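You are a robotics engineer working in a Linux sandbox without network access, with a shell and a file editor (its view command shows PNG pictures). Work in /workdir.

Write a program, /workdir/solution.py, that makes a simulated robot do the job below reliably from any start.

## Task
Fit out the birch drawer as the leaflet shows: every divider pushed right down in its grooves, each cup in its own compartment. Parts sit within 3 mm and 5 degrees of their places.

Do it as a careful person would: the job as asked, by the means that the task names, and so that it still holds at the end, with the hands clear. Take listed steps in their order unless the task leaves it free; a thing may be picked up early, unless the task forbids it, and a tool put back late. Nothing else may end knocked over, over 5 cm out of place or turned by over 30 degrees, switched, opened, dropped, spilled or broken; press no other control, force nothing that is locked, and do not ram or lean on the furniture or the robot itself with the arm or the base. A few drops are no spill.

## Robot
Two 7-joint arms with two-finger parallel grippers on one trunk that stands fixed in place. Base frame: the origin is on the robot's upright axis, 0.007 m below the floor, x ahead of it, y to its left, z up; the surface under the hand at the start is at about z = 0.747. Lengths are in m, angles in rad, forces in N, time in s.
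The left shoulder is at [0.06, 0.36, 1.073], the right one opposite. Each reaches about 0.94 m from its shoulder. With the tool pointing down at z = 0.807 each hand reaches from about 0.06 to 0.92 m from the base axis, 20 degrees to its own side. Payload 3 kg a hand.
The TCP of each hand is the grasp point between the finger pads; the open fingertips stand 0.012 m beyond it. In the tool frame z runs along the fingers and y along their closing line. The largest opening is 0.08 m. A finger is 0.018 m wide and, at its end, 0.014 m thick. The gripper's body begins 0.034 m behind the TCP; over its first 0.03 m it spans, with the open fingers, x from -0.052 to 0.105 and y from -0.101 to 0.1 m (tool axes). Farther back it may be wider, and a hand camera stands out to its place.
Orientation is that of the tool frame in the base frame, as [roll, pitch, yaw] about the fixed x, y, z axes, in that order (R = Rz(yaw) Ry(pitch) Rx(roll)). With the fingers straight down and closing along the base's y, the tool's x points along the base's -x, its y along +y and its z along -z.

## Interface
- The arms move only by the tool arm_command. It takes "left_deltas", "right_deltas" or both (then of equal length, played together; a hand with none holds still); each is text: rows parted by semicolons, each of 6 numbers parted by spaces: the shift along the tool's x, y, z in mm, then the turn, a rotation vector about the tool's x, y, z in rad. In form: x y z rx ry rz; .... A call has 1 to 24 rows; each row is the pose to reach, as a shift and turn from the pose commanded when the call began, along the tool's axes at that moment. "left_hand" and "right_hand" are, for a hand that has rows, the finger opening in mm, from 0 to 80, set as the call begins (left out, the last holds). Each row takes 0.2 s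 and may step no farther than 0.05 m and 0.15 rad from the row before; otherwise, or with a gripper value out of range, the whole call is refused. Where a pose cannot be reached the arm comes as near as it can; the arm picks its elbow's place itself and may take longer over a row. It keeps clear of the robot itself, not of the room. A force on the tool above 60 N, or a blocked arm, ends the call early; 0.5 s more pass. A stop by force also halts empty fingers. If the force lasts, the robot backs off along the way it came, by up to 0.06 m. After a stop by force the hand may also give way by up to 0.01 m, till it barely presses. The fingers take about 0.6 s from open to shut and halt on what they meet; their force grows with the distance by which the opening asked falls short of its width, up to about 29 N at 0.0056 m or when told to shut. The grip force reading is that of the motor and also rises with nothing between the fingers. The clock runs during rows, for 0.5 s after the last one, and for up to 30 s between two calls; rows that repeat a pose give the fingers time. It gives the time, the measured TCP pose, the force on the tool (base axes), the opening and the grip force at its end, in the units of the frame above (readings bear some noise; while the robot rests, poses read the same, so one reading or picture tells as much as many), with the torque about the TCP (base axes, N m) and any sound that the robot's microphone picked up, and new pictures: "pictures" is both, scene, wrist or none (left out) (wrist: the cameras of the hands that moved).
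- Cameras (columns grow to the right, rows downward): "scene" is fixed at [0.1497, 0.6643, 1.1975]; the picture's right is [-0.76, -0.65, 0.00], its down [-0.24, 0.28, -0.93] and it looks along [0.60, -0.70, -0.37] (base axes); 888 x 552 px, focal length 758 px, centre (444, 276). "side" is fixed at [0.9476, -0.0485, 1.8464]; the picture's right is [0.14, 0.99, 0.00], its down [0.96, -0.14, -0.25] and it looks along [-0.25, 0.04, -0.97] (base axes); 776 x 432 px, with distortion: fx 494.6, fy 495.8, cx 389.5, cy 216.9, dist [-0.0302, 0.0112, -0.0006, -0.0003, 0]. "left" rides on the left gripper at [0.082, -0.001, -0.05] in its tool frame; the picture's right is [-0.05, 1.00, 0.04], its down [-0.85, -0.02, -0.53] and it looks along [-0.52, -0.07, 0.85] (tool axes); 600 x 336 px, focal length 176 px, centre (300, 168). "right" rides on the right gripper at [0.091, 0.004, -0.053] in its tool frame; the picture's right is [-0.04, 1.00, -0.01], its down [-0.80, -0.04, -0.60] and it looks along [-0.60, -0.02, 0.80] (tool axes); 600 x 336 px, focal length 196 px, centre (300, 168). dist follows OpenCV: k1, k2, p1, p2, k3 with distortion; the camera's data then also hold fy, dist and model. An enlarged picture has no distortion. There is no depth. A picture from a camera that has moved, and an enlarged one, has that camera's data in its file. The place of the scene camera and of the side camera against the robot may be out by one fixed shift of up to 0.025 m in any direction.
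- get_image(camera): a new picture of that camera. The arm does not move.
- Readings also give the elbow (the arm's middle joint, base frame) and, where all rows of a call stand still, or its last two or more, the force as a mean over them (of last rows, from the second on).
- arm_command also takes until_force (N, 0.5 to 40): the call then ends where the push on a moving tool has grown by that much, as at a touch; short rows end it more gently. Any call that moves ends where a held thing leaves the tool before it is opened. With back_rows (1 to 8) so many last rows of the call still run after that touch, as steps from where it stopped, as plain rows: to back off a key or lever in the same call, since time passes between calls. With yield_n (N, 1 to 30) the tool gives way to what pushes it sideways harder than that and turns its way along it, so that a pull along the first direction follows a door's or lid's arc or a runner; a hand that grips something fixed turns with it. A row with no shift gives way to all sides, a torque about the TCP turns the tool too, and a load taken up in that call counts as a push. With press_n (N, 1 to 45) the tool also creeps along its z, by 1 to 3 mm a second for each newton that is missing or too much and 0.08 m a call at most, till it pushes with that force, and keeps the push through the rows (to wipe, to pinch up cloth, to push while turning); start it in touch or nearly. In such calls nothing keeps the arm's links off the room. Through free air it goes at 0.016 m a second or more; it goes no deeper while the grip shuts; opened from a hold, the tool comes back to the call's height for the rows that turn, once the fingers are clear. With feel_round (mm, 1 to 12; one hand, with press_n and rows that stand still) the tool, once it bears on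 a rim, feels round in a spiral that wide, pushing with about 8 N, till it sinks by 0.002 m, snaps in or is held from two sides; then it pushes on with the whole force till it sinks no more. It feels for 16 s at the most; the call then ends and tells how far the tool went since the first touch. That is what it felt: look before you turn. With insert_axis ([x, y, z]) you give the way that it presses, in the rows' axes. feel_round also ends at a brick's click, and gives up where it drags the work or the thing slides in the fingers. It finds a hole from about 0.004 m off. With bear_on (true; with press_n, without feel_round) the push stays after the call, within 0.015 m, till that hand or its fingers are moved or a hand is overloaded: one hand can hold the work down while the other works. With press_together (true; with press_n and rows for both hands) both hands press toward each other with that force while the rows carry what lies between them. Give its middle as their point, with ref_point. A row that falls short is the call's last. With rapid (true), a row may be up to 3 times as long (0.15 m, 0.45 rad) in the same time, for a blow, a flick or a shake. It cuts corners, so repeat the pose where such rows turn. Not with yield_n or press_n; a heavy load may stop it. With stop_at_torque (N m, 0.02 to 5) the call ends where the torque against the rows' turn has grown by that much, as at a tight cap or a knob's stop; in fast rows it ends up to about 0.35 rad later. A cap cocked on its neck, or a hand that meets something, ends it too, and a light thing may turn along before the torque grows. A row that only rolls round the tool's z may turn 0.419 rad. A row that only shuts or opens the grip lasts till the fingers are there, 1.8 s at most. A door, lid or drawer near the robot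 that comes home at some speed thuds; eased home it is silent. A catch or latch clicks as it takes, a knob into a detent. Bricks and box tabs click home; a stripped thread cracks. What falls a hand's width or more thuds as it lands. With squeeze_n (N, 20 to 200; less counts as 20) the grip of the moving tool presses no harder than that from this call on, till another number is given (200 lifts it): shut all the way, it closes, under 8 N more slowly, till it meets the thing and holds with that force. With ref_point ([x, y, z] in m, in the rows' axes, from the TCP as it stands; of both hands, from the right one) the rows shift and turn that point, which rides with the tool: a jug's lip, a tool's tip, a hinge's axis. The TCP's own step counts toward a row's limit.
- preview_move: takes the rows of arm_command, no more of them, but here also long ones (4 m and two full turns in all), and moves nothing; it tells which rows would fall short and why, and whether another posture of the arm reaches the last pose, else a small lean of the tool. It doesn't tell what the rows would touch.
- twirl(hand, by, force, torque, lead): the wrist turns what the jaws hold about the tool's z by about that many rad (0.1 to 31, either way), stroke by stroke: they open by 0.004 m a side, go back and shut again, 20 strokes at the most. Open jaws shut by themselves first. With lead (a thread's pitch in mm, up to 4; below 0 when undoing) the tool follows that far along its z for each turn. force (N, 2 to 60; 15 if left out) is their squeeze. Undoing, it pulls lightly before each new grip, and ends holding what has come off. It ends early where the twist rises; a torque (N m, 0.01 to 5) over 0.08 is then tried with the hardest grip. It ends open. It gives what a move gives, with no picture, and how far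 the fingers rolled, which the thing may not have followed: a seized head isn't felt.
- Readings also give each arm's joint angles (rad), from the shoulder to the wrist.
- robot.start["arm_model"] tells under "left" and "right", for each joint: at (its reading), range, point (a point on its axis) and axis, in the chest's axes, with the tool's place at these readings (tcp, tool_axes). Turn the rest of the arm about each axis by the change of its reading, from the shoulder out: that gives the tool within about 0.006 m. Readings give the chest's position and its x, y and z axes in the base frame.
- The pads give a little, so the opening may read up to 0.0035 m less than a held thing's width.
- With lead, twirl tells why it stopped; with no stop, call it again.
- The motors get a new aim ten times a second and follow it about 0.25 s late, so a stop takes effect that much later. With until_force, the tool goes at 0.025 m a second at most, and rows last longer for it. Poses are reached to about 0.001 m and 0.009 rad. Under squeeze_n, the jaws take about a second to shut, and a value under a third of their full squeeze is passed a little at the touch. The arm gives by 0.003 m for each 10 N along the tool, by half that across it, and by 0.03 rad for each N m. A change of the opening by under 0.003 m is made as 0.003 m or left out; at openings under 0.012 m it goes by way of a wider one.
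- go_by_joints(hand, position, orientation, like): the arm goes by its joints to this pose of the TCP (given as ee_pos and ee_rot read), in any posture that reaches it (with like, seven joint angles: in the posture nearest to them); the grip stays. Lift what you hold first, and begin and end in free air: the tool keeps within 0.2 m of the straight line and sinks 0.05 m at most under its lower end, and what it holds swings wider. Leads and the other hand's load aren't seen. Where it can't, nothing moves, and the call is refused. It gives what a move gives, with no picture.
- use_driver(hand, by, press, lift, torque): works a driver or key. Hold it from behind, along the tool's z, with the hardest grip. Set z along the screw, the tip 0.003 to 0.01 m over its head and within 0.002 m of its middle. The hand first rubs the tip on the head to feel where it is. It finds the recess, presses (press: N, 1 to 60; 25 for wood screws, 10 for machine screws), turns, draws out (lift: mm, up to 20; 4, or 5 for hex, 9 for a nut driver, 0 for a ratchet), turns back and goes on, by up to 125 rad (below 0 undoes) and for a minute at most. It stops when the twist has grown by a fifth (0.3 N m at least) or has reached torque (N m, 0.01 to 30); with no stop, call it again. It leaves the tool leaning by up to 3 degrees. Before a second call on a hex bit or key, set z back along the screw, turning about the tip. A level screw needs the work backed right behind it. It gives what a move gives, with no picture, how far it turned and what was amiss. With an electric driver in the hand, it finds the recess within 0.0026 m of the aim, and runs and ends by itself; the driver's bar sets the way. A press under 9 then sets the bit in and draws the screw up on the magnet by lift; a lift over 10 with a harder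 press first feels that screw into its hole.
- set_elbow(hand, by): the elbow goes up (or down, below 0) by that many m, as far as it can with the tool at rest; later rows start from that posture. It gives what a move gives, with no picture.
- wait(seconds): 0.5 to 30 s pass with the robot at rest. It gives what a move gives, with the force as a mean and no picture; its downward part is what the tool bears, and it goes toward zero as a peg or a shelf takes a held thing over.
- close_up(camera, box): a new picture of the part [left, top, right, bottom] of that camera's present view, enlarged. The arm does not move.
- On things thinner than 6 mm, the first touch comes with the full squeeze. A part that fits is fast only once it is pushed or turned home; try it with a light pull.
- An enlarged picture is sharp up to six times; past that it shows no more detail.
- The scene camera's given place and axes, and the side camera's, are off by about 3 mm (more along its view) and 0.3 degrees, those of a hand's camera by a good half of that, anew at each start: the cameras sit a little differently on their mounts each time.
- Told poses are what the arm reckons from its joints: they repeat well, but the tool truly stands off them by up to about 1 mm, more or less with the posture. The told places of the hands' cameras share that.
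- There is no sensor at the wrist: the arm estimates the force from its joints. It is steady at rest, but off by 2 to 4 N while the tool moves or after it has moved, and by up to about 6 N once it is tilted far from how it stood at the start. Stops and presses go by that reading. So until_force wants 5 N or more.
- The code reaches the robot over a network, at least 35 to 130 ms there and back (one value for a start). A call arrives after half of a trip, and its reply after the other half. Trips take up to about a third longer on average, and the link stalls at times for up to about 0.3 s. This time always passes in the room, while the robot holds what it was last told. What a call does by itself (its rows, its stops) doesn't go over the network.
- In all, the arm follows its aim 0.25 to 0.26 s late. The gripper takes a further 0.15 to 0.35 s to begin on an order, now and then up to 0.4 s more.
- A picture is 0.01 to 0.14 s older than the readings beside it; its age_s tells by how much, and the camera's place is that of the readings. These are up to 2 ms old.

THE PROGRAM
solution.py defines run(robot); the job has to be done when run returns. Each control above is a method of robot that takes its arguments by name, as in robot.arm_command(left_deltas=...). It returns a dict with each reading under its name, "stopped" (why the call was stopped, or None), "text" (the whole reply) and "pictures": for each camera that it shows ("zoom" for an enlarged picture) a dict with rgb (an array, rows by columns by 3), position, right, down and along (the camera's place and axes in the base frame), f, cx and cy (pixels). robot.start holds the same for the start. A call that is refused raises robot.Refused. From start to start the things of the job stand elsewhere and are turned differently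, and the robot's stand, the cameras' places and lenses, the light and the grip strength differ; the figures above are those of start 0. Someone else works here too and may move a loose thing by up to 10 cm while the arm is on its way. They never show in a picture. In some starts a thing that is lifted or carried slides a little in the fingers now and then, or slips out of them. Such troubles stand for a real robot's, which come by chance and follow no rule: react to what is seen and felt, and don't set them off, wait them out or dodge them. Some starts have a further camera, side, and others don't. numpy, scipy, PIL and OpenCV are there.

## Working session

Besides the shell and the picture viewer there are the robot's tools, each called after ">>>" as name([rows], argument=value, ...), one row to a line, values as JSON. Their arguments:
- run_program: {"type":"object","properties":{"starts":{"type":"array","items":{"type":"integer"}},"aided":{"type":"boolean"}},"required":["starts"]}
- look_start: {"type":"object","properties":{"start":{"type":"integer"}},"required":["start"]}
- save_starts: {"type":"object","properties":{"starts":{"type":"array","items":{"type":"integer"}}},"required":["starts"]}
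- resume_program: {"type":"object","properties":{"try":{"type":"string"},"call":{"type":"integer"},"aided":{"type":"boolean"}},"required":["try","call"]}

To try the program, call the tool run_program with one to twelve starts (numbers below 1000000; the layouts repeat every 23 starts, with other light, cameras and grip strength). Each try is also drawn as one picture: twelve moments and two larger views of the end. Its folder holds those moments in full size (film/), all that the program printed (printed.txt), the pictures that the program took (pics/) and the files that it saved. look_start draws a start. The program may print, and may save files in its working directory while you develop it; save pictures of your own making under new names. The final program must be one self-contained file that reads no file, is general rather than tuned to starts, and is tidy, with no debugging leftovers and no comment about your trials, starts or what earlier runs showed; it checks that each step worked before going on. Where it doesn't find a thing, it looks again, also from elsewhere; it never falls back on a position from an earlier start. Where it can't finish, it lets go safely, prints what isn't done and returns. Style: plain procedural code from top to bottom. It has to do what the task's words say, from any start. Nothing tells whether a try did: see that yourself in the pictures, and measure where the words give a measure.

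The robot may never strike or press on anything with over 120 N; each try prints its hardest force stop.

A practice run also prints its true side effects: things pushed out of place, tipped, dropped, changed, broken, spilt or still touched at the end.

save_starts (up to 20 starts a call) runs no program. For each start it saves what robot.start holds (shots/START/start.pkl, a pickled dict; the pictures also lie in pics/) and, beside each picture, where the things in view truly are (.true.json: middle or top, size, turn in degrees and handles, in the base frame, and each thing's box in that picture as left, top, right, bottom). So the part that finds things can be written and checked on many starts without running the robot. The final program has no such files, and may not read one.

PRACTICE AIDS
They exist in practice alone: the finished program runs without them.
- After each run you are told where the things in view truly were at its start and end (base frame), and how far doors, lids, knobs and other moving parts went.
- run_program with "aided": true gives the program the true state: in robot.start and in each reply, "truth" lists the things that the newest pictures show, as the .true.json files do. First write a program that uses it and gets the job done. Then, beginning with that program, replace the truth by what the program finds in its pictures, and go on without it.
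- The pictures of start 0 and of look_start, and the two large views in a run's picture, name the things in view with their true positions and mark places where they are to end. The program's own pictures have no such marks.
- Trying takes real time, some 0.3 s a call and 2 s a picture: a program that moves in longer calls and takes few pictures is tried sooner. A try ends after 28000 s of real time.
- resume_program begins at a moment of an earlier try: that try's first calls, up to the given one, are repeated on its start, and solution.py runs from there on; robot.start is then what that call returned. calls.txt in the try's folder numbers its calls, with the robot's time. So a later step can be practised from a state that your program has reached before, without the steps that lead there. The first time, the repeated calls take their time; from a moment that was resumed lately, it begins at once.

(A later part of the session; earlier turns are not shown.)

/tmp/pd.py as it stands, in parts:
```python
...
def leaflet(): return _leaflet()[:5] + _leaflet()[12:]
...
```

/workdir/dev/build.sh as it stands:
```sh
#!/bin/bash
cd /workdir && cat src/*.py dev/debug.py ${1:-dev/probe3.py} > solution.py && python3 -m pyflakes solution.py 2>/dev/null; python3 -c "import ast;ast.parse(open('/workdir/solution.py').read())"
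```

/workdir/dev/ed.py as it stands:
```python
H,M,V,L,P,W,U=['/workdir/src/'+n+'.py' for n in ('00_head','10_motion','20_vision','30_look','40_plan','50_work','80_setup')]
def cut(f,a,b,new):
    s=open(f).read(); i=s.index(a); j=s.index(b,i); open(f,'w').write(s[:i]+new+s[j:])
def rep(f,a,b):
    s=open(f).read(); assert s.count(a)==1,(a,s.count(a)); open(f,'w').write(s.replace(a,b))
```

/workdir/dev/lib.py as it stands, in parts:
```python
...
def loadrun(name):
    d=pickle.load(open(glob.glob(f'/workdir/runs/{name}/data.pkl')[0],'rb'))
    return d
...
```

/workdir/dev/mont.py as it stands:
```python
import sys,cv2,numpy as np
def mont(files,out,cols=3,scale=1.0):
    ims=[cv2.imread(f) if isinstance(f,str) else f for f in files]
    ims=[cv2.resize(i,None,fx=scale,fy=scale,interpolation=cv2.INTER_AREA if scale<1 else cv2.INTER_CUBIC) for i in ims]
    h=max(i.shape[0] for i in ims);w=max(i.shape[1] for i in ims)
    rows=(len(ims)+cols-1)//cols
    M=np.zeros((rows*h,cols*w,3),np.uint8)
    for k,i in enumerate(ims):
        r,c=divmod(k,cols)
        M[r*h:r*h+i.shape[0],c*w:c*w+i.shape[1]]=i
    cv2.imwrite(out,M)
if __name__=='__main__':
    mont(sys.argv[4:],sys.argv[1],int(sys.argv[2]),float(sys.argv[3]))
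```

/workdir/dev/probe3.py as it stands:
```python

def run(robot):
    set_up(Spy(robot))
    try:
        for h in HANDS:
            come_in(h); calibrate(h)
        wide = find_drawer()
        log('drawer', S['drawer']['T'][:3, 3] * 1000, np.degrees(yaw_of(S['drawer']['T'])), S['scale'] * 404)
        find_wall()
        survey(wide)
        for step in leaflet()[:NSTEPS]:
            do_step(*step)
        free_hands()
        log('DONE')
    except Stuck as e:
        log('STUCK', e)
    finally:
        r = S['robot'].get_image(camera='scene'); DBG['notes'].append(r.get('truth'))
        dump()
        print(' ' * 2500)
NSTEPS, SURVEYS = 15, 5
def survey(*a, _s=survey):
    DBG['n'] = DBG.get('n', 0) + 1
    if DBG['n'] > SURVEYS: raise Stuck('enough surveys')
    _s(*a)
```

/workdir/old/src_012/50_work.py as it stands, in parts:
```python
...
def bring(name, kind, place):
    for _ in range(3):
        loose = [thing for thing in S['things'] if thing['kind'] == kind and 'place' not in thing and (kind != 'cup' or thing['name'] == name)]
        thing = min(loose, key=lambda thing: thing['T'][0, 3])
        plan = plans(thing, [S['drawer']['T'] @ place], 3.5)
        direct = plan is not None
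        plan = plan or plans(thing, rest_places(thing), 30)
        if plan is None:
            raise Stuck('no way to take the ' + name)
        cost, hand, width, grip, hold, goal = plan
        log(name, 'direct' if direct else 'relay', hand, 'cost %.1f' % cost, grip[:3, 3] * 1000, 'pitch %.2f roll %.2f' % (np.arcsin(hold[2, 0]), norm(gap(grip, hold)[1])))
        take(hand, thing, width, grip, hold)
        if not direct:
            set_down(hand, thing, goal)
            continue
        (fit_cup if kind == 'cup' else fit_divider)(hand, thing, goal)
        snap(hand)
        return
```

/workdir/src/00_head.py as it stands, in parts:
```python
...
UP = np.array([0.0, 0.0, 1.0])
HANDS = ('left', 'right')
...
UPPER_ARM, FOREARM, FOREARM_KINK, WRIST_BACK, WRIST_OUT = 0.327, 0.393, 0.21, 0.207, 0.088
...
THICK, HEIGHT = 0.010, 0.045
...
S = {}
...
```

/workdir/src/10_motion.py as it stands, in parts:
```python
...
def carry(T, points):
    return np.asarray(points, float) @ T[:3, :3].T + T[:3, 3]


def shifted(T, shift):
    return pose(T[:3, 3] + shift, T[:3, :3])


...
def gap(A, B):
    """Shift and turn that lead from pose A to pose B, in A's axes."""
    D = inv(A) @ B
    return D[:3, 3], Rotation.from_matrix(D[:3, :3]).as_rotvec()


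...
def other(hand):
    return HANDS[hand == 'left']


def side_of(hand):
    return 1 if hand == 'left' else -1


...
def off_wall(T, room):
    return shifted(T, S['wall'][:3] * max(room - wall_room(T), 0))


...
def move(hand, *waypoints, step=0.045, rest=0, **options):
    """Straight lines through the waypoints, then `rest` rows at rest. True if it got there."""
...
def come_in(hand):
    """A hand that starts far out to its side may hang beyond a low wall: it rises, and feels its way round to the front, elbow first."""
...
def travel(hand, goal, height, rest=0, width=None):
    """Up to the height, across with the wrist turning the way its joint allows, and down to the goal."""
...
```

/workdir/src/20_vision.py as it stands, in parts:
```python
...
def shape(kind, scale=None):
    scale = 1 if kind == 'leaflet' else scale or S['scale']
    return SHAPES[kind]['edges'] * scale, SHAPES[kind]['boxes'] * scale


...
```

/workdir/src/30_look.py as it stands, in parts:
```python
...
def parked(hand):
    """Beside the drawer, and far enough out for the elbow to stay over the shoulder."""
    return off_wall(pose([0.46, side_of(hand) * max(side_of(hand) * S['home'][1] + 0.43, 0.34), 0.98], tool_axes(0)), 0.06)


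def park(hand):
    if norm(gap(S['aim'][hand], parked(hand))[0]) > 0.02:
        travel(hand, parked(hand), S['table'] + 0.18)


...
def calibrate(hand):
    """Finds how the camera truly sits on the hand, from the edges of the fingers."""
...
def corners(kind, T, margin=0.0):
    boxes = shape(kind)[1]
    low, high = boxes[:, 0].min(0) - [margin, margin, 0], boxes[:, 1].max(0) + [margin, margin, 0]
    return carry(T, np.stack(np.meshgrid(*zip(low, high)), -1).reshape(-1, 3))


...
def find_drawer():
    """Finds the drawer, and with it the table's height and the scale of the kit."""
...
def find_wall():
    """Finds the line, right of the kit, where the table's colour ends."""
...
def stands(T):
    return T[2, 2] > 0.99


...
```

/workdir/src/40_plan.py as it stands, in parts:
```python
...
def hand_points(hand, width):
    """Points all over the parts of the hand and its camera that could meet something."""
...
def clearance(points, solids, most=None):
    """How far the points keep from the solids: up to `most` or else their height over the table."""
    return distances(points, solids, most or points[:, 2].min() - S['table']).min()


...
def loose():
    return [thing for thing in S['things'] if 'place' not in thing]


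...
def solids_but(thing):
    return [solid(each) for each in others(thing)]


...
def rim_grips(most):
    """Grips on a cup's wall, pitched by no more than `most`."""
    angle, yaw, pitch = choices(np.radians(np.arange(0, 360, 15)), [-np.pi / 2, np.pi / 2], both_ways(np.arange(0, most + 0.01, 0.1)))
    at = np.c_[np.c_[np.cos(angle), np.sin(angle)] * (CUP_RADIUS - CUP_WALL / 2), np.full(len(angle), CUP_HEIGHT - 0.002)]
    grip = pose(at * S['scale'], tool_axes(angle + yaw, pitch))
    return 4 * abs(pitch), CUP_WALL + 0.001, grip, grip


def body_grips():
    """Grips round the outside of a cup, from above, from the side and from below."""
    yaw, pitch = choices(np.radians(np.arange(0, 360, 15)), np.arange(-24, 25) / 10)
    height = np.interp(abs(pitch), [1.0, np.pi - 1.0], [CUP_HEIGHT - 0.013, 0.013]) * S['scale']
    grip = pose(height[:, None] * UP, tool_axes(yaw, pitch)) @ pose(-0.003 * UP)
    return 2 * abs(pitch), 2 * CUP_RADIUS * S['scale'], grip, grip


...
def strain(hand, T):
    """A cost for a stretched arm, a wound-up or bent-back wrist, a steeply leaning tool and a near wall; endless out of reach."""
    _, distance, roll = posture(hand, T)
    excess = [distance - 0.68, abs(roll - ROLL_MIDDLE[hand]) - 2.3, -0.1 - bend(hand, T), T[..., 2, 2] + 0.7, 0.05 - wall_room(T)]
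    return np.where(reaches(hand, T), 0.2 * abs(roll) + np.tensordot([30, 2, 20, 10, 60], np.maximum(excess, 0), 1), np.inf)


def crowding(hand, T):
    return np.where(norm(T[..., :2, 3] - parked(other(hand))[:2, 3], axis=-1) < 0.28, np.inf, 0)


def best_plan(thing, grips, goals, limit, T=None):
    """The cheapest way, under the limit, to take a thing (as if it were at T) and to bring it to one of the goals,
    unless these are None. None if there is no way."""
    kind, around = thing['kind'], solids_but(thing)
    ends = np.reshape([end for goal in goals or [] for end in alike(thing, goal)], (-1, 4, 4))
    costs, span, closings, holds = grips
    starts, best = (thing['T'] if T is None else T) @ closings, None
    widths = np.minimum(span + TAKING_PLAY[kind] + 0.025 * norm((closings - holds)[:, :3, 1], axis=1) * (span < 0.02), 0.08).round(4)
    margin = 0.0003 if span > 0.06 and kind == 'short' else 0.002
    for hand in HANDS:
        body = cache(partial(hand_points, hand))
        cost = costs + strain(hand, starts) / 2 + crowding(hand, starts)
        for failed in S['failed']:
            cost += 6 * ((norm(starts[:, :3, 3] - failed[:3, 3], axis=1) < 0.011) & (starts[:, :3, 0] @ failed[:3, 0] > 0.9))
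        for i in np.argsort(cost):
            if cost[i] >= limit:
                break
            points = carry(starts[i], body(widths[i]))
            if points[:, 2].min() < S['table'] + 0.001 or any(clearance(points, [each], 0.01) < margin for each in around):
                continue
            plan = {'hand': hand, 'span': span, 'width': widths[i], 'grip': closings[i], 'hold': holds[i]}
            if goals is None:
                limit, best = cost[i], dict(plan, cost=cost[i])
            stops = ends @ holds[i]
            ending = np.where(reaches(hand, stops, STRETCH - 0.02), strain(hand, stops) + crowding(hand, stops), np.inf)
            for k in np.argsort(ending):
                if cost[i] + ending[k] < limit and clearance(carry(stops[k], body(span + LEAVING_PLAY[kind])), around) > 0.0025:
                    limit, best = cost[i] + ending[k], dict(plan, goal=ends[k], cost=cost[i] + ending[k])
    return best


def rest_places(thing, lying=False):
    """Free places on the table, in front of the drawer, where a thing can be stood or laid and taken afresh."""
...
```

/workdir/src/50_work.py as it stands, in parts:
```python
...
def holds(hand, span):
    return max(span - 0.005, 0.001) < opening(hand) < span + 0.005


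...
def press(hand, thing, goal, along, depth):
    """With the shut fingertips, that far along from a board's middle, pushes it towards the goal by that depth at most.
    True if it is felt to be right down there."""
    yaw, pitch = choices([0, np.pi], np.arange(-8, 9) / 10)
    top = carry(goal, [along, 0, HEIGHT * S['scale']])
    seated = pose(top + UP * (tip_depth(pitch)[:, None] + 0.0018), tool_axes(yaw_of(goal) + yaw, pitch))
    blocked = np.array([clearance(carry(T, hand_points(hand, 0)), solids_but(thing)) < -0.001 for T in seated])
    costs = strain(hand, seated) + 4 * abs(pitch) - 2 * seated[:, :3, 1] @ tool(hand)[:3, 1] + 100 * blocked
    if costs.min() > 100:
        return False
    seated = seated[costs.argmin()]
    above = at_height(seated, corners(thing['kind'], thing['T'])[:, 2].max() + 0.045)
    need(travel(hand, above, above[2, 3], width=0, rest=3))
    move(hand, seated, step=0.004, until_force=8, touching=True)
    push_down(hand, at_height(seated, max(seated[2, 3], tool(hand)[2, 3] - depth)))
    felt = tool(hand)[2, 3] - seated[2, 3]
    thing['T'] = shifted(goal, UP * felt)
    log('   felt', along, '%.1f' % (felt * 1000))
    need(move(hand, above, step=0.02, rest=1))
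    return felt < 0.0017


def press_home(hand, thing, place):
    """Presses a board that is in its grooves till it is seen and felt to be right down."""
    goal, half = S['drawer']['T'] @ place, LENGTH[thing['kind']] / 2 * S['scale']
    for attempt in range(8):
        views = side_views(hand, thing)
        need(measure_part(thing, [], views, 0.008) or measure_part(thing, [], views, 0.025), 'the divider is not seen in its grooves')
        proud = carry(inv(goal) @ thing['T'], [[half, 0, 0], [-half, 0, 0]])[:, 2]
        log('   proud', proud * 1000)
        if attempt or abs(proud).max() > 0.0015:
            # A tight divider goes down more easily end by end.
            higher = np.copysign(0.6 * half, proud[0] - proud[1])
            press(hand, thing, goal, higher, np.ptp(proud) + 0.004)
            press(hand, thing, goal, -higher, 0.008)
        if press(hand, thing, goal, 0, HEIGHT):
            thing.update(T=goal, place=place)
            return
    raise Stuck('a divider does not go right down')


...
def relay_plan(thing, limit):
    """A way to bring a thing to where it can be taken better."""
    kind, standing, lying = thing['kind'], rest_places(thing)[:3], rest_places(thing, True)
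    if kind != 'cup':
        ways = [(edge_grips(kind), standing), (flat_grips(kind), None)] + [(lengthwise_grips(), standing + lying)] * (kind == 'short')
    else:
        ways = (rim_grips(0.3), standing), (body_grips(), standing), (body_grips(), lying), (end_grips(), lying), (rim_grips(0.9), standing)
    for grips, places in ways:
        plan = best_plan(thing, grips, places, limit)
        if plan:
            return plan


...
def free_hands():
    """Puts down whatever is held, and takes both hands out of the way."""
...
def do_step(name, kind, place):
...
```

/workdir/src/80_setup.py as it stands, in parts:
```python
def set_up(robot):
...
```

```bash
cd /workdir; cp -r src old/src_054; cat > /tmp/e.py <<'E'
exec(open('/workdir/dev/ed.py').read())
rep(P,"""            if points[:, 2].min() < S['table'] + 0.001 or any(clearance(points, [each], 0.01) < margin for each in around):
                continue
""","""            if points[:, 2].min() < S['table'] + 0.001 or any(clearance(points, [each], 0.01) < margin for each in around):
                continue
            if any(clearance(points - back * (T @ holds[i])[:3, 2], around, 0.01) < 0 for back in (0.02, 0.04)):
                continue
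""")
rep(P,"""    starts, best = (thing['T'] if T is None else T) @ closings, None
""","""    T = thing['T'] if T is None else T
    starts, best = T @ closings, None
""")
rep(P,"""        cost = costs + strain(hand, starts) / 2 + crowding(hand, starts)
""","""        cost = costs + strain(hand, starts) / 2 + crowding(hand, starts) + 4 * abs(starts[:, 2, 1]) * (kind == 'cup')
""")
rep(P,"""    return np.where(norm(T[..., :2, 3] - parked(other(hand))[:2, 3], axis=-1) < 0.28, np.inf, 0)
""","""    \"\"\"An endless cost where tool or wrist come near the other hand as it is parked.\"\"\"
    way = T[..., :2, 3] - parked(other(hand))[:2, 3]
    return np.where((norm(way, axis=-1) < 0.28) | (norm(way - WRIST_BACK * T[..., :2, 2], axis=-1) < 0.24), np.inf, 0)
""")
rep(W,"""    else:
        ways = (rim_grips(0.3), standing), (body""","""    else:
        lying = [T for T in lying if not stands(thing['T']) and best_plan(thing, body_grips(), standing, limit - 8, T)]
        ways = (rim_grips(0.3), standing), (body""")
rep(W,"""    blocked = np.array([clearance(carry(T, hand_points(hand, 0)), solids_but(thing)) < -0.001 for T in seated])
""","""    around = solids_but(thing) + [(shifted(goal, UP * 0.002), shape(thing['kind'])[1])]
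    blocked = np.array([clearance(carry(T, hand_points(hand, 0)), around) < -0.001 for T in seated])
""")
rep(W,"""        if press(hand, thing, goal, 0, HEIGHT):
""","""        if press(hand, thing, goal, 0, HEIGHT) and (proud.max() < 0.0015 + 0.0005 * attempt or attempt > 3):
""")
rep(L,"""    if norm(gap(S['aim'][hand], parked(hand))[0]) > 0.02:
        travel(hand, parked(hand), S['table'] + 0.18)
""","""    for _ in range(3):
        if norm(gap(S['aim'][hand], parked(hand))[0]) < 0.02 or travel(hand, parked(hand), S['table'] + 0.18):
            return
        move(hand, off_wall(shifted(S['aim'][hand], [0, 0.04 * side_of(hand), 0.005]), 0.025), until_force=10)
""")
E
python3 /tmp/e.py; cat > /tmp/a.py <<'E'
exec(open('/workdir/dev/lib.py').read())
def tell(p): return p and '%s %.1f'%(p['hand'],p['cost'])
for n in ('050_start232','050_start234','050_start218','050_start230','050_start233'):
    d=loadrun(n); v=[v for v in d['views'] if v['by']=='take'][5]; V(v); S['failed']=[]
    cup=[t for t in loose() if t['kind']=='cup'][0]
    print(n, corners('drawer', S['drawer']['T'])[:, 0].min())
    t0=time.time()
    print([(round(T[0,3],2),round(T[1,3],2),round(T[0,2]),tell(best_plan(cup, body_grips(), rest_places(cup)[:3], 14, T))) for T in rest_places(cup,True)], time.time()-t0)
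E
python3 /tmp/a.py | sed 's/np.float64//g; s/[()]//g'
```

```text
050_start232 0.4911347058280146
[0.35, 0.0, 1, None, 0.41, -0.0, -1, 'right 3.2', 0.33, 0.0, 1, 'right 2.0', 0.39, -0.0, -1, 'right 3.2', 0.35, 0.08, 1, None, 0.41, 0.08, -1, 'right 2.8', 0.33, 0.08, 1, 'left 2.0', 0.39, 0.08, -1, 'right 2.6', 0.35, -0.08, 1, None, 0.41, -0.08, -1, 'left 2.8', 0.33, -0.08, 1, 'right 2.0', 0.39, -0.08, -1, 'left 2.6', 0.35, 0.16, 1, None, 0.41, 0.16, -1, 'left 7.0', 0.33, 0.16, 1, 'left 2.0', 0.39, 0.16, -1, 'left 7.0', 0.35, -0.16, 1, None, 0.41, -0.16, -1, 'left 2.1', 0.33, -0.16, 1, 'right 2.0', 0.39, -0.16, -1, 'left 2.1', 0.35, 0.24, 1, 'left 2.0', 0.41, 0.24, -1, None, 0.33, 0.24, 1, 'left 2.0', 0.39, 0.24, -1, None, 0.35, -0.24, 1, None, 0.41, -0.24, -1, None, 0.33, -0.24, 1, 'right 2.0', 0.39, -0.24, -1, None] 4.436373472213745
050_start234 0.5213682297223563
[0.38, 0.16, 1, 'left 2.0', 0.44, 0.16, -1, 'left 8.7', 0.33, 0.16, 1, 'left 2.0', 0.39, 0.16, -1, 'left 7.1', 0.38, -0.16, 1, 'right 2.0', 0.44, -0.16, -1, 'left 2.1', 0.33, -0.16, 1, 'right 2.0', 0.39, -0.16, -1, 'left 2.1', 0.38, 0.24, 1, 'left 2.0', 0.44, 0.24, -1, None, 0.33, 0.24, 1, 'left 2.0', 0.39, 0.24, -1, None, 0.38, -0.24, 1, 'right 2.2', 0.44, -0.24, -1, 'left 2.1', 0.33, -0.24, 1, 'right 2.0', 0.39, -0.24, -1, 'left 2.1'] 0.9115514755249023
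050_start218 0.5421732994714632
[0.39, 0.0, 1, 'left 2.0', 0.46, -0.0, -1, 'right 3.3', 0.33, 0.0, 1, 'right 2.0', 0.39, -0.0, -1, 'right 3.2', 0.39, 0.08, 1, 'left 2.0', 0.46, 0.08, -1, 'right 3.1', 0.33, 0.08, 1, 'left 2.0', 0.39, 0.08, -1, 'right 2.5', 0.39, -0.08, 1, None, 0.46, -0.08, -1, 'left 3.1', 0.33, -0.08, 1, 'right 2.0', 0.39, -0.08, -1, 'left 2.5', 0.39, 0.16, 1, 'left 2.0', 0.46, 0.16, -1, 'right 2.1', 0.33, 0.16, 1, 'left 2.0', 0.39, 0.16, -1, 'right 2.1', 0.39, -0.16, 1, None, 0.46, -0.16, -1, 'right 6.8', 0.33, -0.16, 1, 'right 2.0', 0.39, -0.16, -1, 'right 6.9', 0.39, 0.24, 1, 'left 2.0', 0.46, 0.24, -1, 'left 8.5', 0.33, 0.24, 1, 'left 2.0', 0.39, 0.24, -1, None, 0.39, -0.24, 1, 'right 2.0', 0.46, -0.24, -1, 'right 8.5', 0.33, -0.24, 1, 'right 2.0', 0.39, -0.24, -1, None] 2.7955996990203857
050_start230 0.5517198206301568
[0.41, 0.0, 1, 'left 2.1', 0.47, -0.0, -1, 'right 3.5', 0.33, 0.0, 1, 'right 2.0', 0.39, -0.0, -1, 'right 3.2', 0.41, 0.08, 1, 'left 2.0', 0.47, 0.08, -1, 'right 3.2', 0.33, 0.08, 1, 'left 2.0', 0.39, 0.08, -1, 'right 2.6', 0.41, -0.08, 1, 'right 2.0', 0.47, -0.08, -1, 'left 3.2', 0.33, -0.08, 1, 'right 2.0', 0.39, -0.08, -1, 'left 2.6', 0.41, 0.16, 1, 'left 2.0', 0.47, 0.16, -1, 'right 2.1', 0.33, 0.16, 1, 'left 2.0', 0.39, 0.16, -1, 'right 2.1', 0.41, -0.16, 1, 'right 2.0', 0.47, -0.16, -1, 'right 6.9', 0.33, -0.16, 1, 'right 2.0', 0.39, -0.16, -1, 'left 2.1', 0.41, 0.24, 1, 'left 2.0', 0.47, 0.24, -1, 'left 8.5', 0.33, 0.24, 1, 'left 2.0', 0.39, 0.24, -1, None, 0.41, -0.24, 1, 'right 2.0', 0.47, -0.24, -1, 'right 8.5', 0.33, -0.24, 1, 'right 2.0', 0.39, -0.24, -1, None] 1.8307316303253174
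050_start233 0.5353038207082262
[0.39, 0.0, 1, None, 0.45, -0.0, -1, 'left 3.5', 0.33, 0.0, 1, 'right 2.0', 0.39, -0.0, -1, 'left 3.2', 0.39, 0.08, 1, 'left 2.0', 0.45, 0.08, -1, 'right 3.2', 0.33, 0.08, 1, 'left 2.0', 0.39, 0.08, -1, 'right 2.7', 0.39, -0.08, 1, None, 0.45, -0.08, -1, 'left 3.2', 0.33, -0.08, 1, 'right 2.0', 0.39, -0.08, -1, 'left 2.7', 0.39, 0.16, 1, 'left 2.0', 0.45, 0.16, -1, 'left 7.1', 0.33, 0.16, 1, 'left 2.0', 0.39, 0.16, -1, 'left 7.2', 0.39, -0.16, 1, None, 0.45, -0.16, -1, 'left 2.1', 0.33, -0.16, 1, 'right 2.0', 0.39, -0.16, -1, 'left 2.1', 0.39, 0.24, 1, 'left 2.0', 0.45, 0.24, -1, 'left 8.9', 0.33, 0.24, 1, 'left 2.0', 0.39, 0.24, -1, None, 0.39, -0.24, 1, None, 0.45, -0.24, -1, 'right 9.0', 0.33, -0.24, 1, 'right 2.0', 0.39, -0.24, -1, None] 4.050136566162109
```

```bash
cd /workdir; cat > dev/run.py <<'E'


def run(robot):
    set_up(robot)
    steps = []
    try:
        for hand in HANDS:
            come_in(hand)
            calibrate(hand)
        wide = find_drawer()
        find_wall()
        survey(wide)
        steps = leaflet()
        while steps:
            do_step(*steps[0])
            del steps[0]
    except (Stuck, robot.Refused) as trouble:
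        print('Stopped: %s. Not done: %s.' % (trouble, ', '.join(step[0] for step in steps) or 'every step'))
    try:
        free_hands()
    except (Stuck, robot.Refused) as trouble:
        print('The hands are not clear: %s.' % trouble)
E
sed -i 's/^NSTEPS, SURVEYS = 15, 5/NSTEPS, SURVEYS = 15, 8/' dev/probe3.py; dev/build.sh; nproc
```

```text
2
```

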